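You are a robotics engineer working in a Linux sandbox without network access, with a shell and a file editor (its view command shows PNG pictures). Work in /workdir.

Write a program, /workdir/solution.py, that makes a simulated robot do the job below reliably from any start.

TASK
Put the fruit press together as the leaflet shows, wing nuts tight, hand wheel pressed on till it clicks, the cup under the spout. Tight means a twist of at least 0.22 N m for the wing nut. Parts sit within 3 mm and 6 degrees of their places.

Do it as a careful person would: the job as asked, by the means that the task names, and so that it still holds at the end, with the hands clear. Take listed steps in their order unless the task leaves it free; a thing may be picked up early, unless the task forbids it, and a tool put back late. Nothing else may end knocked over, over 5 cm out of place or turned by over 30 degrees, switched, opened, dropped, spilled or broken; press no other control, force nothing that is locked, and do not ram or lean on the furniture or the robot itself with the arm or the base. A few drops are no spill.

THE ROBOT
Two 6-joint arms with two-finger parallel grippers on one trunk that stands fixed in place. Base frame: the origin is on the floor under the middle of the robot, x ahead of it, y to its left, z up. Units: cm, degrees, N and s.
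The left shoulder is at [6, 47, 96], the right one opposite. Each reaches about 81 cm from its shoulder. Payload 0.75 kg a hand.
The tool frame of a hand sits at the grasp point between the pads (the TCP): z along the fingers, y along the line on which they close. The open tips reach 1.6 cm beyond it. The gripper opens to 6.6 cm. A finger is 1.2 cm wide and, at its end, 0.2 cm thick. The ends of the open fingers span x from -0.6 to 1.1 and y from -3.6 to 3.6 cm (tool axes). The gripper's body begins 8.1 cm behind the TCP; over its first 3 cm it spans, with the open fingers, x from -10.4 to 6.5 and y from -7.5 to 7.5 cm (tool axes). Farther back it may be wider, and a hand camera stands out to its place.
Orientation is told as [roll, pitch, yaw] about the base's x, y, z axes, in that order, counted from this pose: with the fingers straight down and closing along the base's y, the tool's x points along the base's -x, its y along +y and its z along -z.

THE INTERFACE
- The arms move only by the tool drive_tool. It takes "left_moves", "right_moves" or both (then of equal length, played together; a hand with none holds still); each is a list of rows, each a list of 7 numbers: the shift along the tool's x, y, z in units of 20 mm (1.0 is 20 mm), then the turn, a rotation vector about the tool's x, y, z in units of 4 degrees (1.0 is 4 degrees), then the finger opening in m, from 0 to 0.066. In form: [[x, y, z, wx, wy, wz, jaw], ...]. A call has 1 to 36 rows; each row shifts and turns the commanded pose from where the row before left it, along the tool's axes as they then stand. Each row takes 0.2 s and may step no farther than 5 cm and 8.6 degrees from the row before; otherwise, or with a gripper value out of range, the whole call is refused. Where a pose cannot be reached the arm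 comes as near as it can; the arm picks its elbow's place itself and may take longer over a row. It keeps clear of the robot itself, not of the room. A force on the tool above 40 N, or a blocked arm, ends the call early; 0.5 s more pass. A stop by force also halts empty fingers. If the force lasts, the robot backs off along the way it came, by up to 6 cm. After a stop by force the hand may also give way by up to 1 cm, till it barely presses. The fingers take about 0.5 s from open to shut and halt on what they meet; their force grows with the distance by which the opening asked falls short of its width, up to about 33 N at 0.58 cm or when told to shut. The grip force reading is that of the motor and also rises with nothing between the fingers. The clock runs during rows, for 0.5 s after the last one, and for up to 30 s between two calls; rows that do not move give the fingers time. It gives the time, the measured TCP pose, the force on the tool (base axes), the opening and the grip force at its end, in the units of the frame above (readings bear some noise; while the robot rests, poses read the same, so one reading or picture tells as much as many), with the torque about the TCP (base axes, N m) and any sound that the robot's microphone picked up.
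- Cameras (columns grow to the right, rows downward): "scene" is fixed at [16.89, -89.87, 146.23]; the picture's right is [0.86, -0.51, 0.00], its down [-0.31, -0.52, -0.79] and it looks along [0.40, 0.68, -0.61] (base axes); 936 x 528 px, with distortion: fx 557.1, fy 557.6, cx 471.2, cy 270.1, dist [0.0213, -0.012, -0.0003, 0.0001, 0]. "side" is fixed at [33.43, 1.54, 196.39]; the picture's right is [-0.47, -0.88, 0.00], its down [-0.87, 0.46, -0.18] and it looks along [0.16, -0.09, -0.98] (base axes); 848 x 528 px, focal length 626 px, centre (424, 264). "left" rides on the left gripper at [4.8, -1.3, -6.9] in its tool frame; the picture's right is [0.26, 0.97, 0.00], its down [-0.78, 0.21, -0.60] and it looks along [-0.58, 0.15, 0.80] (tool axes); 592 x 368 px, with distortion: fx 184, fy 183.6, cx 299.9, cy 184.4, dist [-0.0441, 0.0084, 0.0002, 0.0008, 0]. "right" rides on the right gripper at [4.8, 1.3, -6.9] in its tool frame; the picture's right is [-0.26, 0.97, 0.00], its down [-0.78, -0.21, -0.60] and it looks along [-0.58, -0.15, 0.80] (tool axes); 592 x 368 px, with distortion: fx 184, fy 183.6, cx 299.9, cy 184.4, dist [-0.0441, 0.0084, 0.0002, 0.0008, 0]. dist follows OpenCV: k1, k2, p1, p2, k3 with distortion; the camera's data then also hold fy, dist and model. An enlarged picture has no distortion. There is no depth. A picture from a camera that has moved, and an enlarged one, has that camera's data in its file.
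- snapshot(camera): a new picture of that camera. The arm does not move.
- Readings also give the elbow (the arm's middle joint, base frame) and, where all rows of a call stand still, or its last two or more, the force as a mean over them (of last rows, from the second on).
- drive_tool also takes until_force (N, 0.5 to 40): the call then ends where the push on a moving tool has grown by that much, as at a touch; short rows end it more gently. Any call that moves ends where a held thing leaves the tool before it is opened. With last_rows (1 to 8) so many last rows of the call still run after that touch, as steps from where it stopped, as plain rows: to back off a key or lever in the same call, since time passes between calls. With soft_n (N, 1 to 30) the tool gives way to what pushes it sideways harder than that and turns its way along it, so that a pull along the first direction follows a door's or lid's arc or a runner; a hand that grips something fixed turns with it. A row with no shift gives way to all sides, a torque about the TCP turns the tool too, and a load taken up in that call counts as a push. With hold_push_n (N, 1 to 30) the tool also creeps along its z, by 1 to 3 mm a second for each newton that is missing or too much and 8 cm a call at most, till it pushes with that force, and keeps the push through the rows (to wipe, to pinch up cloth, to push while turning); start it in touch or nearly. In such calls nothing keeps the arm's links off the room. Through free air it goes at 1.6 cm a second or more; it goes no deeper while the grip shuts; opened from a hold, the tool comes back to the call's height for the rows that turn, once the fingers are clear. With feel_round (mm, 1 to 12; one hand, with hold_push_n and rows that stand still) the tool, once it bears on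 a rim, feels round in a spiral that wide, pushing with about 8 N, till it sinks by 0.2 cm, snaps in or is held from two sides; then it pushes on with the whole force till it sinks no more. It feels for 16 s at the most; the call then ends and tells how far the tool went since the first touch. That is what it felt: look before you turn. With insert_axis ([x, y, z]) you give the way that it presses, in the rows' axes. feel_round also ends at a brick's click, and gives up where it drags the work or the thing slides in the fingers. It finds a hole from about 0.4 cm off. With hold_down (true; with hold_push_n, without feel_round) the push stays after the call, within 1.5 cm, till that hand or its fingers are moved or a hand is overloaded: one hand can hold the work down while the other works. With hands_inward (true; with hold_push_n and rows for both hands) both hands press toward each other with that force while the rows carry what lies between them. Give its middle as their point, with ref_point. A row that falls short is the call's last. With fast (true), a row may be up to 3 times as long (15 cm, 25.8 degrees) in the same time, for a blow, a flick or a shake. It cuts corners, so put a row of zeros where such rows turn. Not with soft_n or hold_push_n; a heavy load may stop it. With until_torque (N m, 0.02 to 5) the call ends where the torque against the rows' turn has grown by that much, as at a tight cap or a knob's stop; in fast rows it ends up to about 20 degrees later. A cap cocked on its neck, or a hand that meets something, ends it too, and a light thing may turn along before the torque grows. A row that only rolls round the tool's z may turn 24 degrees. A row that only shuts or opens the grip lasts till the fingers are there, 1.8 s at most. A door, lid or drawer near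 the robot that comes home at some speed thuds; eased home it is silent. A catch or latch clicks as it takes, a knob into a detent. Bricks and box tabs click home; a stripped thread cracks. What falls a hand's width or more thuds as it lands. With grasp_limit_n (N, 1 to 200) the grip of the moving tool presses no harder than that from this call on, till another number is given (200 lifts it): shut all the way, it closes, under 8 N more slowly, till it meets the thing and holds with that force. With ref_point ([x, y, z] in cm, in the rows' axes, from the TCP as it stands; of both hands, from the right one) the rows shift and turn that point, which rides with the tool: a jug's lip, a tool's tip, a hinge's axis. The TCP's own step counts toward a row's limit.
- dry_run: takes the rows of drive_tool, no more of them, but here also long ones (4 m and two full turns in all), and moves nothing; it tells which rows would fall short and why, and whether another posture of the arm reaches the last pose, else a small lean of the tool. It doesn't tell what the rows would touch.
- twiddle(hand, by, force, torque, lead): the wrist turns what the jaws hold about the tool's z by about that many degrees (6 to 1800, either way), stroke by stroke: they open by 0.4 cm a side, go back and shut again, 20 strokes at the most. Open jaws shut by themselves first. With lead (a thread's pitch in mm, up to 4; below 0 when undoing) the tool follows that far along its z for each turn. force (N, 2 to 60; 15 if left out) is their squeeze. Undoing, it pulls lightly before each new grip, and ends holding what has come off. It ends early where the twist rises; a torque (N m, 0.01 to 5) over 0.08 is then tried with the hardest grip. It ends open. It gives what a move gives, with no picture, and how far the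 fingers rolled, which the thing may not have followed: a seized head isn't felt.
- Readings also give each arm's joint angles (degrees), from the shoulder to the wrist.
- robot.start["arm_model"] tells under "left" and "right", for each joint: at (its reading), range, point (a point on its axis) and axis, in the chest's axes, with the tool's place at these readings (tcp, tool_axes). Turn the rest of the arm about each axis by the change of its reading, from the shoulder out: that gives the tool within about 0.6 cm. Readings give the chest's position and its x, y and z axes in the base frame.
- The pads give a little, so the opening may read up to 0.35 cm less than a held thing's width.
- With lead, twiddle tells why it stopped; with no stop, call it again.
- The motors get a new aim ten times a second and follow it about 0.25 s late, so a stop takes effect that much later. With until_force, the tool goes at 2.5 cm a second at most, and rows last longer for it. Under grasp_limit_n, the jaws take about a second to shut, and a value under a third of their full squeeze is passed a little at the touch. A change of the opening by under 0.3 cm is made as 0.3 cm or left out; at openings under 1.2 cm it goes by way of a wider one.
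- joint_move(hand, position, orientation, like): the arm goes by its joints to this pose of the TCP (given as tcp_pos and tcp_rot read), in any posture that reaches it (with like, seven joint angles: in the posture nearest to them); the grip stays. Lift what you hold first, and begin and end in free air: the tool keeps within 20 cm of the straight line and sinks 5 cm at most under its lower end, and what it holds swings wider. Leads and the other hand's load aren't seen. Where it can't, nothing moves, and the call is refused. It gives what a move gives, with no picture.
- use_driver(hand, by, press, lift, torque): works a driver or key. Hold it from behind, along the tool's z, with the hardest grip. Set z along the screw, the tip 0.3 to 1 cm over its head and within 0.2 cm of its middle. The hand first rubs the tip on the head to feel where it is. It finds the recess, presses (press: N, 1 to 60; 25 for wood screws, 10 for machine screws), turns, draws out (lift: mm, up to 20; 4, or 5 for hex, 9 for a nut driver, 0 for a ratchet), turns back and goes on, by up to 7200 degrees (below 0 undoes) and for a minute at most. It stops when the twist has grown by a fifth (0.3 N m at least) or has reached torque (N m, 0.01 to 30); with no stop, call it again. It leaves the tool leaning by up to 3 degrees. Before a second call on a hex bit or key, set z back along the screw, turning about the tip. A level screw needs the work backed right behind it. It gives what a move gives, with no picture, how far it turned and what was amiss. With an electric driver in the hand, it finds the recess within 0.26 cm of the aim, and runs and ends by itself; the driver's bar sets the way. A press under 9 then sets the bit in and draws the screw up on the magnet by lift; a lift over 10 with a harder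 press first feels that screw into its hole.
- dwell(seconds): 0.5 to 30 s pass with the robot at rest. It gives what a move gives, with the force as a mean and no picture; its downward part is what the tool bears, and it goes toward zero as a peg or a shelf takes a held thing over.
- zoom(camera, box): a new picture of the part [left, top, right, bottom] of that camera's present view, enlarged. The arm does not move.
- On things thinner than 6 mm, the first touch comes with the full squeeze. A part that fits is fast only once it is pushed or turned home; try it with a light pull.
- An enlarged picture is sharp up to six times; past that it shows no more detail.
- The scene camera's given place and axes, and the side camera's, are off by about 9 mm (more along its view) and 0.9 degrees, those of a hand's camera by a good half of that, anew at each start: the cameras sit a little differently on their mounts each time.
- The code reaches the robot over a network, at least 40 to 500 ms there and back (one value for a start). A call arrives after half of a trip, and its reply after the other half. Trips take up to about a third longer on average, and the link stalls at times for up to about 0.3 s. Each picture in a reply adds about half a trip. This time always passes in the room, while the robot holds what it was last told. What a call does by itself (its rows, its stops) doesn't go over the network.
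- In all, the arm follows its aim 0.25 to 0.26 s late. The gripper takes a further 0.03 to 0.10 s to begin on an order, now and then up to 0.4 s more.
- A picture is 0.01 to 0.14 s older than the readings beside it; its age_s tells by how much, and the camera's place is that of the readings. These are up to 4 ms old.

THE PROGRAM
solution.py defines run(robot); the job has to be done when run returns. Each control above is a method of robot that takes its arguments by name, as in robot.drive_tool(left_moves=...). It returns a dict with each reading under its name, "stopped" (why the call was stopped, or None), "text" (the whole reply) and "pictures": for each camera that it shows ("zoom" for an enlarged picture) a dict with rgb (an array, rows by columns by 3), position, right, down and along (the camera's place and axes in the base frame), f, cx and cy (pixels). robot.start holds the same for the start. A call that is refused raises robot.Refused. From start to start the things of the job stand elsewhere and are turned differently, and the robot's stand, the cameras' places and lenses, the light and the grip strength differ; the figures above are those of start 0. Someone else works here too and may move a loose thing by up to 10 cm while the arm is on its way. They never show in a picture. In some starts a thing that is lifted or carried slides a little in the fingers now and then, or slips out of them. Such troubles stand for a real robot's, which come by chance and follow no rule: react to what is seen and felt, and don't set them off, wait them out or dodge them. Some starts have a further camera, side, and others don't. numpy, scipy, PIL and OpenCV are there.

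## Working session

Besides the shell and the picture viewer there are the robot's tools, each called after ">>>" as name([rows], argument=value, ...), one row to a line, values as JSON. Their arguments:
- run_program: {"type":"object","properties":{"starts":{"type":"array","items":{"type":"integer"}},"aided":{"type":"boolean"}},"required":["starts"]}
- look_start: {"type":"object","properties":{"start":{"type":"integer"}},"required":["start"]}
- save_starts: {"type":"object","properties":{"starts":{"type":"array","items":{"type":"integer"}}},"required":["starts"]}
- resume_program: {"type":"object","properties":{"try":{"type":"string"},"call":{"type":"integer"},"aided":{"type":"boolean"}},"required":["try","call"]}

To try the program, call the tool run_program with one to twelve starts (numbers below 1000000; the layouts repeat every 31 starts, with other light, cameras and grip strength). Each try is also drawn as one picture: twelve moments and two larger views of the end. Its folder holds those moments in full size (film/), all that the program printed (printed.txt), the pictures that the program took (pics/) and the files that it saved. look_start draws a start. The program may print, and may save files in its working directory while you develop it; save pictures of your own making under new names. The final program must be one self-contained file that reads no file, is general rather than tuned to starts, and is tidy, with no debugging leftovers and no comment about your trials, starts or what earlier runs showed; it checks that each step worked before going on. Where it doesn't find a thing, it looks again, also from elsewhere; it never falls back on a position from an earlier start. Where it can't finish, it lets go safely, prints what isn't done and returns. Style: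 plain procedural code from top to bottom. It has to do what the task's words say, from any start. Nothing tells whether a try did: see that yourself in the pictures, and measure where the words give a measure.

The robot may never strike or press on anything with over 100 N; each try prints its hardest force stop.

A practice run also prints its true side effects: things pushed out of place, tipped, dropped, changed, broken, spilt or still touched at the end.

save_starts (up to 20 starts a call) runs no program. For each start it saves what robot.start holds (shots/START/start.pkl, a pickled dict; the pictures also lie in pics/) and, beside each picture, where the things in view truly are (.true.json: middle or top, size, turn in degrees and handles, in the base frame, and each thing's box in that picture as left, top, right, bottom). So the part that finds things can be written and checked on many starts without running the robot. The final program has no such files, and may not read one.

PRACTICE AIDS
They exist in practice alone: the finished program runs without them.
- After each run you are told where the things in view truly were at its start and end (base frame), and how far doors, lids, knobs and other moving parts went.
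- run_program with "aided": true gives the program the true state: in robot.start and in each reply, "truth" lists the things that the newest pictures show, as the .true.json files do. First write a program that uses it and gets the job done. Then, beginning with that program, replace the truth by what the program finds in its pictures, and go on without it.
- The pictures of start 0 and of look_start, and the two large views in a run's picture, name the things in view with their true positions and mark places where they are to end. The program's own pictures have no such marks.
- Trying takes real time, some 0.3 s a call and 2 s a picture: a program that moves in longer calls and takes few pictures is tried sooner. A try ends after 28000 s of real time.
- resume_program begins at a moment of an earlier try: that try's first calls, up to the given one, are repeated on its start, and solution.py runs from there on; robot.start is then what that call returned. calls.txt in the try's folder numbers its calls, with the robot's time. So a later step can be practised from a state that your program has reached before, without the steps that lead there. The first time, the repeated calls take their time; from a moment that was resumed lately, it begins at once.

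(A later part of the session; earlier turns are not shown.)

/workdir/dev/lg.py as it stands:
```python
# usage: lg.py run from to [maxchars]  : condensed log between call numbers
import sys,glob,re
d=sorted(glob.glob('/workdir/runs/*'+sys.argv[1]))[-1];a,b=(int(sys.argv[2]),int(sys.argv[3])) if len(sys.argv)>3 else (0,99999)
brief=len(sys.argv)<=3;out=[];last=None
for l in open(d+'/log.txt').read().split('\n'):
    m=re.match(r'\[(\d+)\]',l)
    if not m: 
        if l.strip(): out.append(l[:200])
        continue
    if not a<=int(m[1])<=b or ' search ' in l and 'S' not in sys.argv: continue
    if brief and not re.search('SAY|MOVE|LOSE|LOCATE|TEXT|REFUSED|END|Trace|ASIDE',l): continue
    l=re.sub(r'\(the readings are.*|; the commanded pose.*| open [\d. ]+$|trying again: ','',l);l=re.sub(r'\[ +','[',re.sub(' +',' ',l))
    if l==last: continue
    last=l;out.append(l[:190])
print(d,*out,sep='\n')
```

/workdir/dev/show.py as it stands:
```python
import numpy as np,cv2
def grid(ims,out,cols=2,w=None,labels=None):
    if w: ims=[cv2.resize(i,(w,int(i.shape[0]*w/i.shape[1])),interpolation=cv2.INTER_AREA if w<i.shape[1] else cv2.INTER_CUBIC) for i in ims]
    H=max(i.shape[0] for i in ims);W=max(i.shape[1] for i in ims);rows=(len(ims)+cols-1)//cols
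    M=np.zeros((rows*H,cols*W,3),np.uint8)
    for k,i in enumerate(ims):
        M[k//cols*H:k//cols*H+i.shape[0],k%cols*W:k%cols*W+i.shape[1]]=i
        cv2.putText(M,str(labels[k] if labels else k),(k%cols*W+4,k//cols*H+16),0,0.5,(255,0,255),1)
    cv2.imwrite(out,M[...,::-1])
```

>>> run_program(starts=[290,291,293,294,295,297,300,302,303,309,305], aided=true)

```text
start 290: the program ran to its end; ended at 2272 s after 1189 calls; force stops 0; side effects: none; picture: runs/057_start290/film.png
truly, at the start (base frame, cm): oak stave middle [40.4, 40.1, 79.3], turned -92.0 degrees; oak stave middle [40.3, 34.9, 79.3], turned -92.0 degrees; oak stave middle [40.1, 29.7, 79.3], turned -92.0 degrees; oak stave middle [40.0, 24.5, 79.3], turned -92.0 degrees; oak stave middle [39.8, 19.3, 79.3], turned -92.0 degrees; oak stave middle [33.6, -18.5, 79.3], turned -88.0 degrees; oak stave middle [33.8, -23.7, 79.3], turned -88.0 degrees; oak stave middle [34.0, -28.9, 79.3], turned -88.0 degrees; oak stave middle [34.1, -34.1, 79.3], turned -88.0 degrees; oak stave middle [34.3, -39.3, 79.3], turned -88.0 degrees; post sleeve middle [51.1, 46.5, 77.0], turned -143.0 degrees; post sleeve middle [51.4, -9.2, 77.0], turned 30.0 degrees; strainer disc middle [32.4, 50.5, 75.5], turned -163.0 degrees; basket hoop middle [49.1, -24.8, 74.7], turned 15.0 degrees; press yoke middle [55.0, 31.0, 79.3], turned 70.0 degrees; enamel juice cup middle [36.5, 8.8, 75.9], turned -168.0 degrees
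truly, at the end (base frame, cm): oak stave middle [50.3, 1.7, 84.1], turned 108.0 degrees; oak stave middle [48.3, 4.5, 84.1], turned -36.0 degrees; oak stave middle [45.0, 5.6, 84.1], turned 0.0 degrees; oak stave middle [39.7, 1.8, 84.1], turned -108.0 degrees; oak stave middle [41.7, 4.5, 84.1], turned -145.0 degrees; oak stave middle [45.0, -5.6, 84.1], turned -180.0 degrees; oak stave middle [41.7, -4.6, 84.1], turned 144.0 degrees; oak stave middle [39.7, -1.7, 84.1], turned -71.0 degrees; oak stave middle [48.3, -4.5, 84.1], turned -144.0 degrees; post sleeve middle [45.0, 9.9, 88.8], turned 167.0 degrees; post sleeve middle [45.0, -9.9, 88.8], turned -46.0 degrees; strainer disc middle [45.1, -0.2, 81.1], turned 168.0 degrees; basket hoop middle [44.9, -0.1, 88.2], turned 59.0 degrees; press yoke middle [45.0, -0.1, 94.9], turned 90.0 degrees; enamel juice cup middle [32.8, -0.1, 76.2], turned -131.0 degrees; wing nut middle [45.0, 9.8, 94.3], turned 31.0 degrees
trying again: the nut is not where it was
trying again: the nut has shifted
trying again: the nut has shifted

start 291: the program ran to its end; ended at 2709 s after 1572 calls; force stops 1, the hardest at 40 N; side effects: none; picture: runs/057_start291/film.png
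truly, at the start (base frame, cm): oak stave middle [39.9, 22.2, 79.3], turned -80.0 degrees; oak stave middle [40.8, 17.1, 79.3], turned -80.0 degrees; oak stave middle [41.7, 12.0, 79.3], turned -80.0 degrees; oak stave middle [42.6, 6.8, 79.3], turned -80.0 degrees; oak stave middle [43.5, 1.7, 79.3], turned -80.0 degrees; oak stave middle [55.0, -29.2, 79.3], turned -104.0 degrees; oak stave middle [53.8, -34.2, 79.3], turned -104.0 degrees; oak stave middle [52.5, -39.3, 79.3], turned -104.0 degrees; oak stave middle [51.2, -44.3, 79.3], turned -104.0 degrees; oak stave middle [49.9, -49.3, 79.3], turned -104.0 degrees; post sleeve middle [67.3, -9.7, 77.0], turned 135.0 degrees; post sleeve middle [47.2, -19.0, 77.0], turned 97.0 degrees; strainer disc middle [43.4, 45.6, 75.5], turned 18.0 degrees; basket hoop middle [73.6, -47.1, 74.7], turned -129.0 degrees; press yoke middle [62.9, 16.7, 79.3], turned 81.0 degrees; enamel juice cup middle [39.3, -25.6, 75.9], turned 74.0 degrees
truly, at the end (base frame, cm): oak stave middle [49.7, -8.2, 84.1], turned 72.0 degrees; oak stave middle [49.7, -11.7, 84.1], turned 110.0 degrees; oak stave middle [51.7, -14.5, 84.1], turned 144.0 degrees; oak stave middle [58.3, -5.5, 84.1], turned -36.0 degrees; oak stave middle [60.4, -11.7, 84.1], turned -108.0 degrees; oak stave middle [58.3, -14.5, 84.1], turned -144.0 degrees; oak stave middle [55.0, -15.6, 84.1], turned -180.0 degrees; oak stave middle [55.0, -4.4, 84.1], turned 179.0 degrees; oak stave middle [60.3, -8.3, 84.1], turned -72.0 degrees; oak stave middle [51.7, -5.4, 84.1], turned -144.0 degrees; post sleeve middle [55.0, -0.2, 88.8], turned 160.0 degrees; post sleeve middle [55.0, -19.8, 88.8], turned 88.0 degrees; strainer disc middle [55.2, -10.0, 81.1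], turned -63.0 degrees; basket hoop middle [54.9, -10.0, 88.2], turned -116.0 degrees; press yoke middle [55.0, -10.0, 94.9], turned 90.0 degrees; enamel juice cup middle [42.8, -9.9, 76.2], turned -135.0 degrees
trying again: the strainer is not where it was

start 293: the program ran to its end; ended at 2365 s after 1209 calls; force stops 1, the hardest at 50 N; side effects: none; picture: runs/057_start293/film.png
truly, at the start (base frame, cm): oak stave middle [48.4, 32.6, 79.3], turned -105.0 degrees; oak stave middle [47.0, 27.5, 79.3], turned -105.0 degrees; oak stave middle [45.6, 22.5, 79.3], turned -105.0 degrees; oak stave middle [44.3, 17.5, 79.3], turned -105.0 degrees; oak stave middle [42.9, 12.5, 79.3], turned -105.0 degrees; oak stave middle [44.8, -32.5, 79.3], turned -84.0 degrees; oak stave middle [45.3, -37.7, 79.3], turned -84.0 degrees; oak stave middle [45.9, -42.9, 79.3], turned -84.0 degrees; oak stave middle [46.4, -48.1, 79.3], turned -84.0 degrees; oak stave middle [46.9, -53.2, 79.3], turned -84.0 degrees; post sleeve middle [40.2, -25.9, 77.0], turned 157.0 degrees; post sleeve middle [38.6, -18.8, 77.0], turned -41.0 degrees; strainer disc middle [31.2, 30.5, 75.5], turned 130.0 degrees; basket hoop middle [67.1, -38.8, 74.7], turned -21.0 degrees; press yoke middle [61.6, 15.0, 79.3], turned 82.0 degrees; enamel juice cup middle [37.8, 3.9, 75.9], turned -120.0 degrees
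truly, at the end (base frame, cm): oak stave middle [46.7, -14.6, 84.1], turned -36.0 degrees; oak stave middle [44.7, -8.3, 84.1], turned -108.0 degrees; oak stave middle [44.7, -11.7, 84.1], turned -72.0 degrees; oak stave middle [46.7, -5.5, 84.1], turned -144.0 degrees; oak stave middle [50.0, -4.4, 84.1], turned 180.0 degrees; oak stave middle [50.0, -15.6, 84.1], turned 180.0 degrees; oak stave middle [53.3, -14.6, 84.1], turned -144.0 degrees; oak stave middle [55.3, -8.2, 84.1], turned -72.0 degrees; post sleeve middle [50.0, -19.9, 88.8], turned -176.0 degrees; post sleeve middle [50.1, -0.2, 88.8], turned -3.0 degrees; strainer disc middle [50.0, -10.2, 81.1], turned 175.0 degrees; basket hoop middle [50.1, -10.1, 88.2], turned 2.0 degrees; press yoke middle [50.0, -10.1, 94.9], turned 90.0 degrees; enamel juice cup middle [37.8, -10.0, 76.2], turned 178.0 degrees; wing nut middle [50.0, -0.2, 94.3], turned 29.0 degrees; wing nut middle [50.0, -19.8, 94.3], turned -175.0 degrees

start 294: the program ran to its end; ended at 2802 s after 1346 calls; force stops 0; side effects: none; picture: runs/057_start294/film.png
truly, at the start (base frame, cm): oak stave middle [45.6, 32.9, 79.3], turned -92.0 degrees; oak stave middle [45.5, 27.7, 79.3], turned -92.0 degrees; oak stave middle [45.4, 22.5, 79.3], turned -92.0 degrees; oak stave middle [45.2, 17.3, 79.3], turned -92.0 degrees; oak stave middle [45.1, 12.1, 79.3], turned -92.0 degrees; oak stave middle [39.0, -18.2, 79.3], turned -70.0 degrees; oak stave middle [40.8, -23.1, 79.3], turned -70.0 degrees; oak stave middle [42.6, -28.0, 79.3], turned -70.0 degrees; oak stave middle [44.4, -32.9, 79.3], turned -70.0 degrees; oak stave middle [46.2, -37.7, 79.3], turned -70.0 degrees; post sleeve middle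 [37.0, 18.2, 77.0], turned -1.0 degrees; post sleeve middle [30.7, -38.0, 77.0], turned 110.0 degrees; strainer disc middle [45.5, 48.0, 75.5], turned 176.0 degrees; basket hoop middle [72.7, -33.0, 74.7], turned -23.0 degrees; press yoke middle [60.0, 22.3, 79.3], turned -66.0 degrees; enamel juice cup middle [35.1, 7.2, 75.9], turned 71.0 degrees
truly, at the end (base frame, cm): oak stave middle [46.7, -0.5, 84.1], turned -144.0 degrees; oak stave middle [46.7, -9.5, 84.1], turned -37.0 degrees; oak stave middle [44.7, -6.7, 84.1], turned -72.0 degrees; oak stave middle [44.7, -3.3, 84.1], turned -108.0 degrees; oak stave middle [50.0, -10.6, 84.1], turned 180.0 degrees; oak stave middle [53.3, -0.5, 84.1], turned -36.0 degrees; oak stave middle [55.3, -6.7, 84.1], turned 72.0 degrees; oak stave middle [55.3, -3.3, 84.1], turned 108.0 degrees; oak stave middle [50.0, 0.6, 84.1], turned 180.0 degrees; post sleeve middle [50.0, 4.8, 88.8], turned -35.0 degrees; post sleeve middle [50.0, -14.8, 88.8], turned 19.0 degrees; strainer disc middle [50.1, -5.1, 81.1], turned -167.0 degrees; basket hoop middle [50.1, -4.9, 88.2], turned -21.0 degrees; press yoke middle [50.0, -5.1, 94.9], turned -90.0 degrees; enamel juice cup middle [37.8, -5.0, 76.2], turned 14.0 degrees; wing nut middle [50.0, -14.8, 94.3], turned 128.0 degrees

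start 295: the program ran to its end; ended at 2447 s after 1313 calls; force stops 1, the hardest at 46 N; side effects: none; picture: runs/057_start295/film.png
truly, at the start (base frame, cm): oak stave middle [47.6, 34.3, 79.3], turned -93.0 degrees; oak stave middle [47.3, 29.1, 79.3], turned -93.0 degrees; oak stave middle [47.0, 23.9, 79.3], turned -93.0 degrees; oak stave middle [46.7, 18.7, 79.3], turned -93.0 degrees; oak stave middle [46.4, 13.5, 79.3], turned -93.0 degrees; oak stave middle [38.5, -13.8, 79.3], turned -75.0 degrees; oak stave middle [39.9, -18.8, 79.3], turned -75.0 degrees; oak stave middle [41.3, -23.8, 79.3], turned -75.0 degrees; oak stave middle [42.7, -28.8, 79.3], turned -75.0 degrees; oak stave middle [44.0, -33.8, 79.3], turned -75.0 degrees; post sleeve middle [30.5, 14.0, 77.0], turned 2.0 degrees; post sleeve middle [37.7, 4.9, 77.0], turned -51.0 degrees; strainer disc middle [39.0, 48.3, 75.5], turned 95.0 degrees; basket hoop middle [71.1, -33.1, 74.7], turned 135.0 degrees; press yoke middle [58.1, 21.0, 79.3], turned -89.0 degrees; enamel juice cup middle [37.6, 22.9, 75.9], turned -4.0 degrees
truly, at the end (base frame, cm): oak stave middle [50.0, 0.6, 84.1], turned 1.0 degrees; oak stave middle [46.7, -0.5, 84.1], turned -144.0 degrees; oak stave middle [46.8, -9.5, 84.1], turned -36.0 degrees; oak stave middle [44.7, -3.3, 84.1], turned -108.0 degrees; oak stave middle [44.7, -6.7, 84.1], turned -72.0 degrees; oak stave middle [53.3, -0.5, 84.1], turned -36.0 degrees; oak stave middle [55.3, -6.7, 84.1], turned 70.0 degrees; oak stave middle [50.0, -10.6, 84.1], turned 180.0 degrees; post sleeve middle [50.0, -14.9, 88.8], turned -35.0 degrees; post sleeve middle [50.0, 4.8, 88.8], turned -60.0 degrees; strainer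 disc middle [50.0, -5.0, 81.1], turned 80.0 degrees; basket hoop middle [50.0, -5.0, 88.2], turned 152.0 degrees; press yoke middle [50.0, -5.1, 94.9], turned -90.0 degrees; enamel juice cup middle [37.8, -5.0, 76.2], turned 82.0 degrees; wing nut middle [50.0, -14.8, 94.3], turned 125.0 degrees; wing nut middle [50.0, 4.8, 94.3], turned 38.0 degrees

start 297: the program ran to its end; ended at 2420 s after 1307 calls; force stops 1, the hardest at 46 N; side effects: none; picture: runs/057_start297/film.png
truly, at the start (base frame, cm): oak stave middle [40.4, 32.4, 79.3], turned -90.0 degrees; oak stave middle [40.5, 27.2, 79.3], turned -90.0 degrees; oak stave middle [40.5, 22.0, 79.3], turned -90.0 degrees; oak stave middle [40.5, 16.8, 79.3], turned -90.0 degrees; oak stave middle [40.6, 11.6, 79.3], turned -90.0 degrees; oak stave middle [40.8, -33.0, 79.3], turned -90.0 degrees; oak stave middle [40.9, -38.2, 79.3], turned -90.0 degrees; oak stave middle [40.9, -43.4, 79.3], turned -90.0 degrees; oak stave middle [41.0, -48.6, 79.3], turned -90.0 degrees; oak stave middle [41.0, -53.8, 79.3], turned -90.0 degrees; post sleeve middle [51.7, 4.1, 77.0], turned -151.0 degrees; post sleeve middle [27.5, -23.1, 77.0], turned 180.0 degrees; strainer disc middle [28.5, 34.0, 75.5], turned 156.0 degrees; basket hoop middle [65.4, -42.4, 74.7], turned 171.0 degrees; press yoke middle [52.4, 20.1, 79.3], turned 97.0 degrees; enamel juice cup middle [36.4, -20.2, 75.9], turned -40.0 degrees
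truly, at the end (base frame, cm): oak stave middle [41.7, -14.5, 84.1], turned -36.0 degrees; oak stave middle [39.7, -8.3, 84.1], turned 72.0 degrees; oak stave middle [39.7, -11.7, 84.1], turned -72.0 degrees; oak stave middle [41.7, -5.4, 84.1], turned -144.0 degrees; oak stave middle [45.0, -15.6, 84.1], turned 180.0 degrees; oak stave middle [45.0, -4.4, 84.1], turned -180.0 degrees; oak stave middle [50.3, -11.7, 84.1], turned -108.0 degrees; oak stave middle [48.3, -14.5, 84.1], turned -144.0 degrees; oak stave middle [50.3, -8.2, 84.1], turned -73.0 degrees; oak stave middle [48.3, -5.5, 84.1], turned -36.0 degrees; post sleeve middle [45.0, -0.2, 88.8], turned -130.0 degrees; post sleeve middle [45.1, -19.8, 88.8], turned 171.0 degrees; strainer disc middle [45.1, -10.2, 81.1], turned -129.0 degrees; basket hoop middle [45.0, -9.9, 88.2], turned 179.0 degrees; press yoke middle [45.0, -10.0, 94.9], turned 90.0 degrees; enamel juice cup middle [32.7, -9.9, 76.2], turned -135.0 degrees

start 300: the program ran to its end; ended at 2512 s after 1265 calls; force stops 2, the hardest at 41 N; side effects: none; picture: runs/057_start300/film.png
truly, at the start (base frame, cm): oak stave middle [40.6, 32.5, 79.3], turned -89.0 degrees; oak stave middle [40.7, 27.3, 79.3], turned -89.0 degrees; oak stave middle [40.7, 22.1, 79.3], turned -89.0 degrees; oak stave middle [40.8, 16.9, 79.3], turned -89.0 degrees; oak stave middle [40.9, 11.7, 79.3], turned -89.0 degrees; oak stave middle [42.3, -32.5, 79.3], turned -99.0 degrees; oak stave middle [41.5, -37.6, 79.3], turned -99.0 degrees; oak stave middle [40.7, -42.7, 79.3], turned -99.0 degrees; oak stave middle [40.0, -47.9, 79.3], turned -99.0 degrees; oak stave middle [39.2, -53.0, 79.3], turned -99.0 degrees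; post sleeve middle [32.1, 17.1, 77.0], turned -142.0 degrees; post sleeve middle [61.5, -18.8, 77.0], turned -145.0 degrees; strainer disc middle [27.6, 26.8, 75.5], turned -13.0 degrees; basket hoop middle [61.2, -44.4, 74.7], turned 46.0 degrees; press yoke middle [58.7, 27.8, 79.3], turned 177.0 degrees; enamel juice cup middle [37.8, -24.5, 75.9], turned -117.0 degrees
truly, at the end (base frame, cm): oak stave middle [45.0, -4.4, 84.1], turned 0.0 degrees; oak stave middle [41.7, -14.6, 84.1], turned -36.0 degrees; oak stave middle [39.7, -11.8, 84.1], turned -72.0 degrees; oak stave middle [39.7, -8.3, 84.1], turned -109.0 degrees; oak stave middle [41.7, -5.5, 84.1], turned -146.0 degrees; oak stave middle [48.3, -5.5, 84.1], turned -36.0 degrees; oak stave middle [50.3, -8.3, 84.1], turned 109.0 degrees; oak stave middle [50.4, -11.7, 84.1], turned -108.0 degrees; oak stave middle [45.0, -15.6, 84.1], turned 1.0 degrees; post sleeve middle [45.0, -0.2, 88.8], turned -153.0 degrees; post sleeve middle [45.0, -19.8, 88.8], turned -139.0 degrees; strainer disc middle [44.9, -10.1, 81.1], turned 74.0 degrees; basket hoop middle [45.0, -10.0, 88.2], turned 80.0 degrees; press yoke middle [45.1, -10.0, 94.9], turned 90.0 degrees; enamel juice cup middle [32.7, -10.0, 76.2], turned 112.0 degrees; wing nut middle [45.0, -19.8, 94.3], turned 113.0 degrees
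trying again: the arm met something on its way
trying again: the nut has shifted

start 302: the program ran to its end; ended at 2229 s after 1242 calls; force stops 0; side effects: none; picture: runs/057_start302/film.png
truly, at the start (base frame, cm): oak stave middle [45.1, 37.3, 79.3], turned -83.0 degrees; oak stave middle [45.7, 32.1, 79.3], turned -83.0 degrees; oak stave middle [46.3, 27.0, 79.3], turned -83.0 degrees; oak stave middle [46.9, 21.8, 79.3], turned -83.0 degrees; oak stave middle [47.5, 16.6, 79.3], turned -83.0 degrees; oak stave middle [45.6, -25.5, 79.3], turned -91.0 degrees; oak stave middle [45.6, -30.7, 79.3], turned -91.0 degrees; oak stave middle [45.5, -35.9, 79.3], turned -91.0 degrees; oak stave middle [45.4, -41.1, 79.3], turned -91.0 degrees; oak stave middle [45.4, -46.3, 79.3], turned -91.0 degrees; post sleeve middle [34.2, 27.3, 77.0], turned -96.0 degrees; post sleeve middle [58.3, -20.3, 77.0], turned 105.0 degrees; strainer disc middle [65.2, 32.1, 75.5], turned -97.0 degrees; basket hoop middle [64.4, -45.2, 74.7], turned 150.0 degrees; press yoke middle [60.2, 5.6, 79.3], turned -102.0 degrees; enamel juice cup middle [32.9, 0.1, 75.9], turned -1.0 degrees
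truly, at the end (base frame, cm): oak stave middle [50.0, 0.6, 84.1], turned 2.0 degrees; oak stave middle [44.6, -6.7, 84.1], turned -72.0 degrees; oak stave middle [46.7, -9.5, 84.1], turned -36.0 degrees; oak stave middle [44.7, -3.3, 84.1], turned -108.0 degrees; oak stave middle [46.7, -0.4, 84.1], turned -145.0 degrees; oak stave middle [55.3, -6.7, 84.1], turned 72.0 degrees; oak stave middle [55.3, -3.2, 84.1], turned 108.0 degrees; oak stave middle [53.3, -9.5, 84.1], turned -144.0 degrees; oak stave middle [50.0, -10.6, 84.1], turned -180.0 degrees; post sleeve middle [50.0, 4.8, 88.8], turned -94.0 degrees; post sleeve middle [50.1, -14.8, 88.8], turned 123.0 degrees; strainer disc middle [50.1, -5.0, 81.1], turned -33.0 degrees; basket hoop middle [50.0, -4.9, 88.2], turned -176.0 degrees; press yoke middle [50.0, -5.0, 94.9], turned -90.0 degrees; enamel juice cup middle [37.9, -5.0, 76.2], turned 53.0 degrees; wing nut middle [50.0, 4.8, 94.3], turned 36.0 degrees

start 303: the program ran to its end; ended at 2179 s after 1220 calls; force stops 0; side effects: none; picture: runs/057_start303/film.png
truly, at the start (base frame, cm): oak stave middle [46.8, 39.7, 79.3], turned -73.0 degrees; oak stave middle [48.3, 34.7, 79.3], turned -73.0 degrees; oak stave middle [49.9, 29.7, 79.3], turned -73.0 degrees; oak stave middle [51.4, 24.8, 79.3], turned -73.0 degrees; oak stave middle [52.9, 19.8, 79.3], turned -73.0 degrees; oak stave middle [42.9, -15.0, 79.3], turned -92.0 degrees; oak stave middle [42.7, -20.1, 79.3], turned -92.0 degrees; oak stave middle [42.5, -25.3, 79.3], turned -92.0 degrees; oak stave middle [42.3, -30.5, 79.3], turned -92.0 degrees; oak stave middle [42.1, -35.7, 79.3], turned -92.0 degrees; post sleeve middle [30.8, 30.0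, 77.0], turned 165.0 degrees; post sleeve middle [29.5, 10.4, 77.0], turned -160.0 degrees; strainer disc middle [36.3, 45.8, 75.5], turned 2.0 degrees; basket hoop middle [56.7, -22.2, 74.7], turned -113.0 degrees; press yoke middle [67.0, 37.6, 79.3], turned -68.0 degrees; enamel juice cup middle [33.4, 22.0, 75.9], turned 28.0 degrees
truly, at the end (base frame, cm): oak stave middle [46.7, -4.5, 84.1], turned -36.0 degrees; oak stave middle [44.7, -1.7, 84.1], turned -72.0 degrees; oak stave middle [50.0, 5.6, 84.1], turned -180.0 degrees; oak stave middle [53.3, -4.6, 84.1], turned -144.0 degrees; oak stave middle [53.3, 4.6, 84.1], turned -36.0 degrees; oak stave middle [46.8, 4.5, 84.1], turned -144.0 degrees; oak stave middle [55.3, -1.7, 84.1], turned 72.0 degrees; oak stave middle [50.0, -5.6, 84.1], turned -1.0 degrees; oak stave middle [44.7, 1.7, 84.1], turned -108.0 degrees; oak stave middle [55.3, 1.7, 84.1], turned -70.0 degrees; post sleeve middle [50.0, -9.9, 88.8], turned -9.0 degrees; post sleeve middle [49.9, 9.8, 88.8], turned -174.0 degrees; strainer disc middle [50.0, -0.2, 81.1], turned -7.0 degrees; basket hoop middle [50.1, 0.0, 88.2], turned -73.0 degrees; press yoke middle [50.0, -0.1, 94.9], turned -90.0 degrees; enamel juice cup middle [37.8, -0.1, 76.2], turned -55.0 degrees
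trying again: the hoop is not where it was

start 309: the program ran to its end; ended at 2238 s after 1210 calls; force stops 0; side effects: none; picture: runs/057_start309/film.png
truly, at the start (base frame, cm): oak stave middle [43.8, 38.8, 79.3], turned -87.0 degrees; oak stave middle [44.1, 33.6, 79.3], turned -87.0 degrees; oak stave middle [44.3, 28.5, 79.3], turned -87.0 degrees; oak stave middle [44.5, 23.3, 79.3], turned -87.0 degrees; oak stave middle [44.8, 18.1, 79.3], turned -87.0 degrees; oak stave middle [43.1, -22.7, 79.3], turned -91.0 degrees; oak stave middle [43.0, -27.9, 79.3], turned -91.0 degrees; oak stave middle [42.9, -33.1, 79.3], turned -91.0 degrees; oak stave middle [42.9, -38.3, 79.3], turned -91.0 degrees; oak stave middle [42.8, -43.5, 79.3], turned -91.0 degrees; post sleeve middle [38.3, -8.8, 77.0], turned 138.0 degrees; post sleeve middle [46.1, -15.1, 77.0], turned -146.0 degrees; strainer disc middle [32.8, 53.9, 75.5], turned 16.0 degrees; basket hoop middle [57.6, -33.0, 74.7], turned -74.0 degrees; press yoke middle [59.0, 37.4, 79.3], turned 73.0 degrees; enamel juice cup middle [31.0, 13.6, 75.9], turned 89.0 degrees
truly, at the end (base frame, cm): oak stave middle [50.0, 5.6, 84.1], turned 0.0 degrees; oak stave middle [46.7, -4.6, 84.1], turned -36.0 degrees; oak stave middle [44.7, -1.7, 84.1], turned -72.0 degrees; oak stave middle [53.3, -4.6, 84.1], turned -144.0 degrees; oak stave middle [53.3, 4.6, 84.1], turned -36.0 degrees; oak stave middle [44.7, 1.8, 84.1], turned -108.0 degrees; oak stave middle [46.8, 4.5, 84.1], turned -144.0 degrees; oak stave middle [50.0, -5.6, 84.1], turned 179.0 degrees; oak stave middle [55.3, -1.7, 84.1], turned 70.0 degrees; oak stave middle [55.3, 1.7, 84.1], turned -72.0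 degrees; post sleeve middle [49.9, 9.8, 88.8], turned 135.0 degrees; post sleeve middle [50.0, -9.9, 88.8], turned -124.0 degrees; strainer disc middle [50.2, -0.1, 81.1], turned -19.0 degrees; basket hoop middle [50.1, -0.1, 88.2], turned -1.0 degrees; press yoke middle [50.1, 0.0, 94.9], turned 90.0 degrees; enamel juice cup middle [37.8, 0.0, 76.2], turned 30.0 degrees

start 305: the program ran to its end; ended at 2256 s after 1155 calls; force stops 1, the hardest at 40 N; side effects: fp nut0 is still touched; picture: runs/057_start305/film.png
truly, at the start (base frame, cm): oak stave middle [53.3, 36.8, 79.3], turned -91.0 degrees; oak stave middle [53.2, 31.7, 79.3], turned -91.0 degrees; oak stave middle [53.1, 26.5, 79.3], turned -91.0 degrees; oak stave middle [52.9, 21.3, 79.3], turned -91.0 degrees; oak stave middle [52.8, 16.1, 79.3], turned -91.0 degrees; oak stave middle [55.6, -24.0, 79.3], turned -97.0 degrees; oak stave middle [54.9, -29.1, 79.3], turned -97.0 degrees; oak stave middle [54.3, -34.3, 79.3], turned -97.0 degrees; oak stave middle [53.6, -39.5, 79.3], turned -97.0 degrees; oak stave middle [53.0, -44.6, 79.3], turned -97.0 degrees; post sleeve middle [45.1, 21.9, 77.0], turned -61.0 degrees; post sleeve middle [71.7, -42.9, 77.0], turned -66.0 degrees; strainer disc middle [41.3, 13.6, 75.5], turned 1.0 degrees; basket hoop middle [69.0, -30.4, 74.7], turned -88.0 degrees; press yoke middle [68.5, 12.4, 79.3], turned 74.0 degrees; enamel juice cup middle [38.9, -0.9, 75.9], turned -55.0 degrees
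truly, at the end (base frame, cm): oak stave middle [60.0, 0.6, 84.1], turned 0.0 degrees; oak stave middle [56.7, -0.4, 84.1], turned -144.0 degrees; oak stave middle [56.7, -9.5, 84.1], turned -37.0 degrees; oak stave middle [54.7, -6.7, 84.1], turned -72.0 degrees; oak stave middle [54.7, -3.2, 84.1], turned -108.0 degrees; oak stave middle [63.3, -0.5, 84.1], turned -36.0 degrees; oak stave middle [65.3, -3.2, 84.1], turned -72.0 degrees; oak stave middle [63.3, -9.5, 84.1], turned -144.0 degrees; oak stave middle [60.0, -10.6, 84.1], turned 180.0 degrees; post sleeve middle [60.0, 4.8, 88.8], turned -37.0 degrees; post sleeve middle [60.0, -14.8, 88.8], turned -34.0 degrees; strainer disc middle [60.2, -4.9, 81.1], turned -40.0 degrees; basket hoop middle [60.0, -5.0, 88.2], turned -39.0 degrees; press yoke middle [60.0, -5.1, 94.9], turned 90.0 degrees; enamel juice cup middle [38.9, -0.9, 75.9], turned -55.0 degrees; wing nut middle [33.1, 47.1, 117.2], turned -93.0 degrees
trying again: the stave has turned in the fingers
trying again: the stave is not where it was
trying again: the wing nut is still loose
trying again: the nut has shifted
trying again: the nut has shifted
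trying again: the nut sits badly in the fingers
trying again: there is no place to put down the nut
trying again: there is no place to put down the nut
trying again: there is no place to put down the nut
trying again: there is no place to put down the nut
trying again: there is no place to put down the nut
trying again: there is no place to put down the nut
trying again: there is no place to put down the nut
trying again: there is no place to put down the nut
giving up: the nut could not be put in its place; not done: the right wing nut, the hand wheel, the cup
```

```bash
cd /workdir/dev; python lg.py 057_start305 880 1200 | cut -c1-260 | grep -v "^\[[0-9]*\]   misfit" | tail -70
```

```text
/workdir/runs/057_start305
[928] TEXT drive_tool stopped in row 4 (left hand): the held thing left the tool
[950] TEXT drive_tool stopped in row 1 (left hand): the held thing left the tool
[986] nut pose [59.96 5.63 93.71] lean 0 roll 0 yaw -173
[986] inspect nut [-0.04 9.8 19.54] lean 0.5 
[986] swings 198:-0.09o 184:0.10o 170:0.08o 156:0.07o 142:0.02o 128:0.04o 114:0.07o 100:0.06o 86:0.06o 198:-0.09o 184:0.07/1.25 170:0.11/1.25 156:0.11/1.25 142:0.07/1.25 128:0.09/1.25 114:0.
[986] SAY the wing nut is still loose
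[1052] TEXT drive_tool stopped in row 3 (left hand): the force on the tool passed its limit at 40 N 
[1112] nut pose [59.97 5.63 93.2 ] lean 0 roll 0 yaw -115
[1112] inspect nut [-0.02 9.8 19.17] lean 0.7 
[1112] swings 198:-0.04o 184:0.06o 170:0.09o 156:0.08o 142:0.02o 128:0.07o 114:0.08o 100:0.07o 86:0.05o 198:-0.04o 184:0.06/1.27 170:0.09/1.27 156:0.07/1.25 142:0.10/1.25 128:0.13/1.25 114:0
[1112] == CHECKPOINT 20 tighten real 3459 cpu 328 mem 340
[1114] MOVE nut left 116w^ cost 16.1 [53.1 11.09] relay [40.27 -7.15] askew [0. 90.] gc 3.8
[1121] nut pose [53.1 11.09 74.84] lean 90 roll -20 yaw 57
[1121] SAY the nut has shifted
[1123] MOVE nut left 100w^ cost 12.4 [53.27 11.09] relay [38.26 5.15] askew [0. 90.] gc 0.2
[1128] nut pose [53.27 11.1 74.84] lean 90 roll 0 yaw 56
[1128] SAY the nut has shifted
[1130] MOVE nut left 100w^ cost 14.1 [53.32 11.24] relay [38.26 5.15] askew [0. 90.] gc 2.3
[1134] nut pose [53.31 11.24 74.84] lean 90 roll -0 yaw 57
[1137] nut pose [53.33 11.17 74.84] lean 90 roll -0 yaw 57
[1142] held 3.56 [0.09 0.07 -0.65 -0.54 0.18 0.26]
[1148] seat look True left doubt [-0.12 0.17 -0.03] 
[1151] seat look True left doubt [-0.12 0.18 -0.03] 
[1154] seat look True left doubt [-0.11 0.18 -0.03] 
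[1154] SAY the nut sits badly in the fingers
[1154] PUT ASIDE
[1154] SAY there is no place to put down the nut
[1154] PUT ASIDE
[1154] SAY there is no place to put down the nut
[1154] PUT ASIDE
[1154] SAY there is no place to put down the nut
[1154] PUT ASIDE
[1154] SAY there is no place to put down the nut
[1154] PUT ASIDE
[1154] SAY there is no place to put down the nut
[1154] PUT ASIDE
[1154] SAY there is no place to put down the nut
[1154] PUT ASIDE
[1154] SAY there is no place to put down the nut
[1154] PUT ASIDE
[1154] SAY there is no place to put down the nut
[1154] SAY giving up: the nut could not be put in its place; not done: the right wing nut, the hand wheel, the cup
[1154] PUT ASIDE
[1155] END real 3613 cpu 356
```

```bash
cd /workdir/runs; for d in 057_start*; do echo "== $d $(grep -c 'CHECKPOINT' $d/log.txt) $(grep -h 'inspect nut' $d/log.txt | tail -4 | awk '{printf "%s ", $0}' | sed 's/inspect nut//g; s/err[^t]*tilt [^ ]*//g' | cut -c1-220)"; grep -h "click" $d/log.txt | cut -c1-100 | tail -2; done
```

```text
== 057_start290 23 [670]    [ 0.01  9.8  19.95] lean 0.3  [838]    [ 0.    9.81 19.21] lean 0.2  [903]    [ 0.03 -9.77 19.96] lean 0.5  [1084]    [ 0.03 -9.78 19.22] lean 0.3  
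[1129]   click True
== 057_start291 23 [964]    [-0.01  9.79 19.92] lean 0.5  [1189]    [-0.    9.8  19.21] lean 0.7  [1234]    [-0.02 -9.8  19.92] lean 0.5  [1488]    [-0.02 -9.84 19.18] lean 0.6  
[1532]   click True
== 057_start293 23 [710]    [-0.    9.82 19.88] lean 1.2  [895]    [ 0.    9.8  19.18] lean 0.3  [939]    [-0.   -9.79 19.93] lean 0.9  [1126]    [ 0.   -9.78 19.18] lean 0.3  
[1169]   click True
== 057_start294 23 [993]    [ 0.02  9.82 19.21] lean 0.1  [1029]    [-18.61   5.86   0.82] lean 90.0  [1071]    [ 0.01 -9.78 19.9 ] lean 0.4  [1268]    [-0.  -9.8 19.2] lean 0.5  
[1306]   click True
== 057_start295 23 [922]    [-0.04  9.77 19.21] lean 0.4  [982]    [-18.12   8.56   0.86] lean 90.0  [1023]    [ 0.   -9.78 19.97] lean 0.3  [1212]    [ 0.01 -9.79 19.26] lean 0.5  
[1252]   click True
== 057_start297 23 [725]    [ 0.02  9.79 19.99] lean 0.4  [912]    [ 0.01  9.82 19.23] lean 0.5  [956]    [-0.   -9.75 19.93] lean 0.5  [1180]    [-0.   -9.8  19.27] lean 0.6  
[1238]   click True
== 057_start300 23 [914]    [-0.    9.8  19.23] lean 0.3  [966]    [ 14.13 -35.11   0.78] lean 90.0  [1007]    [-0.01 -9.79 19.98] lean 0.3  [1187]    [-0.02 -9.8  19.27] lean 0.3  
[1226]   click True
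== 057_start302 23 [711]    [ 0.03  9.8  19.91] lean 0.3  [886]    [ 0.    9.81 19.19] lean 0.4  [926]    [-0.03 -9.8  20.04] lean 0.5  [1159]    [-0.02 -9.79 19.28] lean 0.5  
[1203]   click True
== 057_start303 23 [701]    [ 0.02  9.81 19.9 ] lean 1.2  [879]    [ 0.    9.82 19.17] lean 0.6  [938]    [-0.02 -9.78 19.93] lean 0.6  [1125]    [-0.   -9.78 19.2 ] lean 0.8  
[1167]   click True
== 057_start305 19 [817]    [-17.5    9.25   0.84] lean 90.0  [857]    [-0.06  9.81 19.93] lean 0.7  [986]    [-0.04  9.8  19.54] lean 0.5  [1112]    [-0.02  9.8  19.17] lean 0.7  
== 057_start309 23 [725]    [-0.02  9.78 19.96] lean 0.4  [898]    [ 0.01  9.79 19.21] lean 0.3  [940]    [ 0.01 -9.78 19.91] lean 0.4  [1127]    [ 0.01 -9.78 19.2 ] lean 0.2  
[1171]   click True
```

```bash
cd /workdir/dev; grep "^\[986\]   swings" ../runs/057_start305/log.txt | sed 's/198:/\n198:/g' | tail -14; sed -n '/^1128 /,$p' ../runs/057_start305/readings.txt | cut -c1-200; grep "^\[11[345]" ../runs/057_start305/log.txt | grep misfit
```

```text
198:-0.05o 184:0.07/3.14 170:0.12/3.06 156:0.17/1.06 142:0.11/1.07 128:0.09/1.07 114:0.14/1.07 100:0.11/1.07 86:0.11/1.07 
198:-0.03o 184:0.12/3.18 170:0.28/1.06 156:0.15/1.06 142:0.06/1.06 128:0.07/1.06 114:0.13/1.07 100:0.10/1.07 86:0.10/1.07 
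198:-0.08o 184:nan/0.73 
198:-0.05o 173:0.07o 
198:-0.04o 173:0.08o 
198:-0.07o 184:0.08/1.25 170:0.07/1.25 156:0.07/1.16 142:0.06/1.13 128:0.10/1.13 114:0.07/1.13 100:0.11/1.13 86:0.13/1.13 
198:-0.04o 173:0.04o 
198:-0.02o 173:0.10o 
198:-0.08o 173:0.07o 
198:-0.05o 173:0.03o 
198:-0.08o 173:0.07o 
198:-0.06o 173:0.09o 
198:-0.03o 173:0.10o 
198:-0.08o 173:0.07o
```

```bash
cd /workdir/dev; python rv.py 057_start305 1130 1156 4 400; ls ../runs/057_start305/rec | awk -F_ '$1>1125'
```

```text
1127_look.pkl
1133_look.pkl
1136_look.pkl
1143_look.pkl
1147_look.pkl
1150_look.pkl
1153_look.pkl
```

```bash
cd /workdir/runs/057_start305; awk '$1>=915 && $1<=985' readings.txt | cut -c1-210; grep -n "misfit" log.txt | tail -5
```

```text
915 1773.5 swing<take_hold<tighten<fasten l [60.24, 6.35, 95.6] [-3.8, -87.5, 23.5] F [-7.6, 9.7, 1.9] [-0.01, -0.05, -0.03] 5.21 
916 1775.9 shut<take_hold<tighten<fasten<run l [60.17, 6.17, 95.31] [-4.9, -87.3, 24.4] F [0.4, 2.6, -0.1] [0.01, 0.01, -0.01] 3.22 
917 1777.5 swing<stroke<tighten<fasten l [60.35, 6.35, 95.52] [-33.3, -87.9, 40.4] F [-4.4, -0.6, -2.1] [-0.09, 0.16, 0.12] 3.18 
918 1779.4 swing<stroke<tighten<fasten l [61.36, 6.21, 95.9] [-58.8, -88.4, 50.8] F [21.7, -16.5, 0.6] [-0.36, 0.1, 0.28] 1.06 
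919 1781.0 swing<stroke<tighten<fasten l [61.47, 5.88, 96.14] [-84.2, -88.7, 62.5] F [10.4, -8.7, 0.0] [-0.28, -0.05, 0.15] 1.06 
920 1782.5 swing<stroke<tighten<fasten l [61.42, 5.52, 96.4] [-118.2, -88.7, 82.3] F [12.8, -10.6, -0.5] [-0.33, -0.03, 0.06] 1.06 
921 1784.0 swing<stroke<tighten<fasten l [61.21, 5.15, 96.62] [-154.5, -88.3, 104.4] F [-1.7, -1.3, 1.1] [-0.15, 0.13, 0.07] 1.06 
922 1785.6 swing<stroke<tighten<fasten l [60.91, 4.89, 96.76] [180.0, -88.2, 115.9] F [-4.4, -0.1, -0.2] [-0.15, 0.14, 0.13] 1.07 
923 1787.1 swing<stroke<tighten<fasten l [60.52, 4.72, 96.89] [157.7, -87.9, 123.8] F [-3.1, -2.2, 0.9] [-0.19, 0.02, 0.1] 1.07 
924 1788.7 swing<stroke<tighten<fasten l [60.04, 4.69, 96.94] [145.9, -87.4, 121.5] F [-5.4, -2.2, 2.2] [-0.18, 0.08, 0.1] 1.07 
925 1790.0 set_jaws<tighten<fasten<run<main l [60.17, 4.87, 96.53] [122.0, -86.7, 145.5] F [9.2, -3.4, -1.7] [-0.08, 0.03, -0.02] 5.15 
926 1794.4 swing<take_hold<tighten<fasten l [60.27, 6.37, 95.45] [-15.4, -87.7, 35.1] F [-7.8, 11.4, 2.4] [-0.03, -0.04, -0.08] 5.15 
927 1796.7 shut<take_hold<tighten<fasten<run l [60.22, 6.17, 95.41] [-8.1, -87.5, 27.8] F [-3.0, 4.5, 1.0] [0.0, 0.0, -0.06] 3.2 
928 1799.0 swing<stroke<tighten<fasten l [61.25, 6.48, 95.77] [-48.4, -87.6, 54.5] F [7.5, -5.3, 0.5] [-0.53, 0.63, 0.24] 0.73 stopped in row 4 (left hand): the held thing left the tool; the commanded pose is n
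929 1800.4 set_jaws<tighten<fasten<run<main l [61.49, 6.38, 96.67] [-64.8, -88.6, 71.2] F [-5.9, 8.0, 1.6] [-0.09, 0.0, 0.07] 5.18 
930 1802.0 swing<take_hold<tighten<fasten l [60.32, 6.13, 95.61] [16.4, -88.3, 3.6] F [-7.7, 10.2, 2.2] [-0.02, -0.04, -0.05] 5.18 
931 1805.3 shut<take_hold<tighten<fasten<run l [60.34, 6.15, 95.45] [19.6, -88.2, 0.7] F [-8.0, 10.5, 0.8] [-0.01, -0.14, -0.08] 0.41 
932 1806.6 set_jaws<take_hold<tighten<fasten<run l [60.37, 6.08, 95.87] [12.0, -88.4, 8.3] F [-6.4, 8.5, 1.2] [0.02, -0.05, -0.07] 5.2 
933 1808.6 swing<take_hold<tighten<fasten l [60.82, 5.8, 95.85] [-34.8, -89.0, 29.8] F [5.9, -7.1, -3.8] [0.02, 0.0, 0.07] 5.2 
934 1810.5 swing<take_hold<tighten<fasten l [60.34, 6.26, 95.42] [-5.6, -87.6, 25.6] F [-6.9, 10.4, 1.3] [-0.03, -0.09, -0.04] 5.2 
935 1813.9 shut<take_hold<tighten<fasten<run l [60.35, 6.19, 95.4] [-7.2, -87.4, 27.3] F [-5.6, 8.2, 0.7] [-0.03, -0.19, -0.06] 0.41 
936 1815.2 set_jaws<take_hold<tighten<fasten<run l [60.39, 6.14, 95.93] [-17.5, -87.6, 37.6] F [-7.6, 9.0, 1.3] [0.01, -0.06, -0.07] 5.22 
937 1817.2 swing<take_hold<tighten<fasten l [60.72, 5.84, 95.76] [-42.7, -88.7, 37.8] F [5.7, -7.2, -3.3] [0.02, -0.01, 0.08] 5.22 
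938 1819.2 swing<take_hold<tighten<fasten l [60.35, 6.32, 95.32] [-8.3, -87.7, 28.1] F [-7.4, 10.5, 2.3] [-0.01, -0.04, -0.07] 5.22 
939 1822.3 shut<take_hold<tighten<fasten<run l [60.32, 6.23, 95.04] [-3.6, -87.3, 23.2] F [-3.8, 8.5, 1.0] [-0.05, -0.11, -0.06] 1.25 
940 1823.8 swing<stroke<tighten<fasten l [60.48, 6.33, 95.26] [-18.6, -88.0, 25.6] F [-2.5, -0.8, -3.2] [0.08, 0.18, 0.08] 1.25 
941 1825.6 swing<stroke<tighten<fasten l [60.73, 6.3, 95.5] [-44.4, -88.2, 37.3] F [-8.9, 4.4, -2.5] [0.11, 0.2, 0.07] 1.25 
942 1827.4 swing<stroke<tighten<fasten l [61.14, 6.05, 95.79] [-62.0, -89.0, 40.6] F [-0.8, 0.0, -4.5] [0.02, 0.07, 0.07] 1.16 
943 1828.9 swing<stroke<tighten<fasten l [61.22, 5.68, 96.08] [-103.6, -89.1, 68.1] F [2.0, -2.7, -3.4] [-0.03, 0.11, 0.06] 1.13 
944 1830.5 swing<stroke<tighten<fasten l [61.06, 5.38, 96.29] [-170.4, -88.9, 120.6] F [-7.5, 3.1, 0.5] [0.0, 0.15, 0.1] 1.13 
945 1832.0 swing<stroke<tighten<fasten l [60.81, 5.16, 96.45] [165.3, -88.5, 130.7] F [-5.4, -0.2, 0.3] [-0.06, 0.11, 0.07] 1.13 
946 1833.5 swing<stroke<tighten<fasten l [60.5, 5.01, 96.6] [146.4, -88.1, 135.2] F [-7.3, 1.8, 1.1] [-0.02, 0.06, 0.11] 1.13 
947 1835.2 swing<stroke<tighten<fasten l [60.09, 5.0, 96.67] [145.4, -87.6, 122.1] F [-7.0, -1.2, 0.8] [-0.08, 0.05, 0.13] 1.13 
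948 1836.6 set_jaws<tighten<fasten<run<main l [60.23, 5.06, 96.1] [120.1, -87.3, 147.8] F [10.9, -3.8, -1.8] [-0.08, 0.09, -0.08] 5.13 
949 1840.9 swing<take_hold<tighten<fasten l [60.39, 6.16, 95.34] [-7.7, -87.7, 27.5] F [-7.1, 10.2, 1.2] [0.01, -0.06, -0.04] 5.13 
950 1843.3 shut<take_hold<tighten<fasten<run l [61.05, 6.57, 95.43] [-31.2, -87.0, 51.1] F [-3.1, 7.6, 0.2] [-0.34, 0.19, 0.16] 0.98 stopped in row 1 (left hand): the held thing left the tool; the commanded pos
951 1844.6 set_jaws<take_hold<tighten<fasten<run l [61.15, 6.46, 96.23] [-43.7, -87.7, 63.3] F [-6.4, 8.6, 1.5] [-0.08, 0.04, 0.04] 5.15 
952 1846.6 swing<take_hold<tighten<fasten l [60.7, 5.69, 96.09] [-18.7, -89.6, 13.5] F [5.5, -6.4, -3.0] [0.01, 0.0, 0.04] 5.15 
953 1848.5 swing<take_hold<tighten<fasten l [60.38, 6.18, 95.8] [3.4, -88.4, 16.2] F [-7.5, 10.0, 2.1] [-0.03, -0.02, -0.02] 5.15 
954 1851.7 shut<take_hold<tighten<fasten<run l [60.51, 6.28, 95.72] [4.9, -88.5, 15.0] F [0.5, 1.0, 1.8] [0.03, -0.02, 0.06] 0.41 
955 1853.0 set_jaws<take_hold<tighten<fasten<run l [60.62, 6.12, 96.5] [-14.8, -88.7, 34.6] F [2.2, -3.9, 0.9] [0.01, 0.07, 0.01] 5.22 
956 1855.1 swing<take_hold<tighten<fasten l [60.65, 5.73, 95.75] [-38.2, -88.7, 32.9] F [5.5, -7.8, -3.4] [0.0, 0.04, 0.1] 5.22 
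957 1857.0 swing<take_hold<tighten<fasten l [60.42, 6.23, 95.33] [-4.8, -87.7, 24.6] F [-7.5, 10.0, 2.0] [-0.02, -0.06, -0.08] 5.22 
958 1860.2 shut<take_hold<tighten<fasten<run l [60.41, 6.2, 95.35] [-10.1, -88.1, 29.9] F [5.5, -6.6, 1.8] [-0.03, 0.07, 0.09] 0.41 
959 1861.5 set_jaws<take_hold<tighten<fasten<run l [60.51, 6.06, 96.08] [-39.0, -88.2, 58.7] F [-8.0, 11.0, 1.8] [-0.06, -0.04, -0.06] 5.22 
960 1863.5 swing<take_hold<tighten<fasten l [60.7, 5.88, 95.69] [-33.6, -88.7, 28.6] F [6.3, -7.3, -3.5] [0.05, -0.02, 0.07] 5.22 
961 1865.4 swing<take_hold<tighten<fasten l [60.36, 6.25, 95.36] [-7.4, -87.8, 27.2] F [-7.3, 10.3, 2.6] [-0.01, -0.08, -0.05] 5.22 
962 1868.5 shut<take_hold<tighten<fasten<run l [60.35, 6.17, 95.36] [-11.9, -88.3, 31.7] F [7.6, -8.5, 1.9] [0.0, 0.06, 0.05] 0.4 
963 1869.9 set_jaws<take_hold<tighten<fasten<run l [60.38, 6.13, 95.58] [-11.3, -88.3, 30.9] F [0.1, -0.1, 0.6] [-0.02, 0.08, 0.07] 5.18 
964 1871.8 swing<take_hold<tighten<fasten l [60.55, 5.83, 95.86] [-45.8, -88.6, 40.8] F [5.7, -7.2, -2.6] [0.01, -0.01, 0.03] 5.18 
965 1873.8 swing<take_hold<tighten<fasten l [60.28, 6.24, 95.51] [-5.8, -87.7, 25.4] F [-7.9, 10.2, 1.5] [-0.03, -0.07, -0.08] 5.18 
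966 1877.0 shut<take_hold<tighten<fasten<run l [60.29, 6.2, 95.43] [-12.9, -87.7, 32.7] F [-4.7, 8.0, 1.7] [0.0, -0.14, -0.06] 0.41 
967 1878.3 set_jaws<take_hold<tighten<fasten<run l [60.33, 6.12, 95.56] [-19.6, -87.7, 39.2] F [-5.5, 7.6, 0.1] [-0.11, 0.03, -0.07] 5.19 
968 1880.2 swing<take_hold<tighten<fasten l [60.62, 6.02, 95.74] [-46.0, -88.3, 40.8] F [6.5, -6.6, -3.2] [0.01, -0.02, 0.07] 5.19 
969 1882.2 swing<take_hold<tighten<fasten l [60.33, 6.27, 95.36] [-5.3, -87.7, 25.1] F [-7.0, 9.7, 1.6] [-0.03, -0.05, -0.06] 5.19 
970 1885.3 shut<take_hold<tighten<fasten<run l [60.34, 6.21, 95.4] [-9.7, -88.1, 29.5] F [6.7, -8.5, 2.7] [0.03, 0.06, 0.07] 0.41 
971 1887.2 set_jaws<take_hold<tighten<fasten<run l [60.4, 6.08, 95.76] [-20.9, -88.0, 40.4] F [-5.4, 8.5, 0.3] [-0.02, -0.07, -0.05] 5.19 
972 1889.1 swing<take_hold<tighten<fasten l [60.6, 5.95, 95.74] [-44.7, -88.4, 39.5] F [5.5, -7.8, -3.4] [-0.02, 0.01, 0.09] 5.19 
973 1891.1 swing<take_hold<tighten<fasten l [60.33, 6.28, 95.5] [-14.1, -87.5, 33.6] F [-6.7, 9.9, 1.6] [-0.01, -0.09, -0.03] 5.19 
974 1894.4 shut<take_hold<tighten<fasten<run l [60.35, 6.2, 95.47] [-14.3, -87.6, 34.1] F [4.7, -4.5, 2.2] [0.04, 0.09, 0.06] 0.41 
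975 1895.8 set_jaws<take_hold<tighten<fasten<run l [60.4, 6.14, 96.04] [-24.2, -87.7, 43.9] F [-4.2, 6.0, 1.0] [0.02, 0.07, -0.05] 5.19 
976 1897.7 swing<take_hold<tighten<fasten l [60.61, 5.93, 95.71] [-40.5, -88.4, 35.4] F [6.5, -7.0, -3.2] [0.03, -0.01, 0.1] 5.19 
977 1899.7 swing<take_hold<tighten<fasten l [60.4, 6.32, 95.35] [-6.4, -87.6, 26.2] F [-7.6, 10.3, 1.8] [-0.03, -0.08, -0.08] 5.19 
978 1903.0 shut<take_hold<tighten<fasten<run l [60.3, 6.14, 95.32] [-10.4, -87.5, 30.1] F [-2.9, 5.5, 1.2] [-0.05, -0.04, -0.12] 0.41 
979 1904.4 set_jaws<take_hold<tighten<fasten<run l [60.34, 6.06, 95.66] [-20.6, -87.5, 40.2] F [-5.6, 8.9, 1.4] [-0.09, 0.0, -0.08] 5.19 
980 1906.3 swing<take_hold<tighten<fasten l [60.53, 5.81, 95.68] [-43.2, -88.4, 38.1] F [5.7, -7.5, -4.1] [0.05, -0.01, 0.07] 5.19 
981 1909.2 glide<run_back<tighten<fasten<run l [56.1, 6.11, 95.73] [-40.0, -89.0, 34.7] F [6.0, -5.4, -3.8] [0.04, 0.1, -0.03] 5.19 
982 1910.3 rest<run_back<tighten<fasten<run l [56.11, 6.07, 95.73] [-40.5, -89.0, 35.1] F [-0.7, 0.8, -0.7] [-0.06, 0.0, 0.08] 5.19 
176:[507]   misfit left base 200 q0.42 s1.9 [-0.04  0.01 -0.26 -0.32  0.62  0.12]
178:[513]   misfit left base 215 q0.35 s3.7 [-0.42 -0.02 -0.86  0.66  0.96 -0.49]
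182:[528]   misfit left base 118 q0.34 s2.9 [ 0.04  0.17 -0.46  0.25  0.68  0.35]
199:[599]   misfit side stave 171 q0.28 s1.1 [-0.01  0.01 -0.    0.05 -0.03 -0.03]
254:[838]   misfit left yoke 52 q0.37 s1.8 [-0.09  0.07 -0.45 -0.04  0.68  0.09]
```

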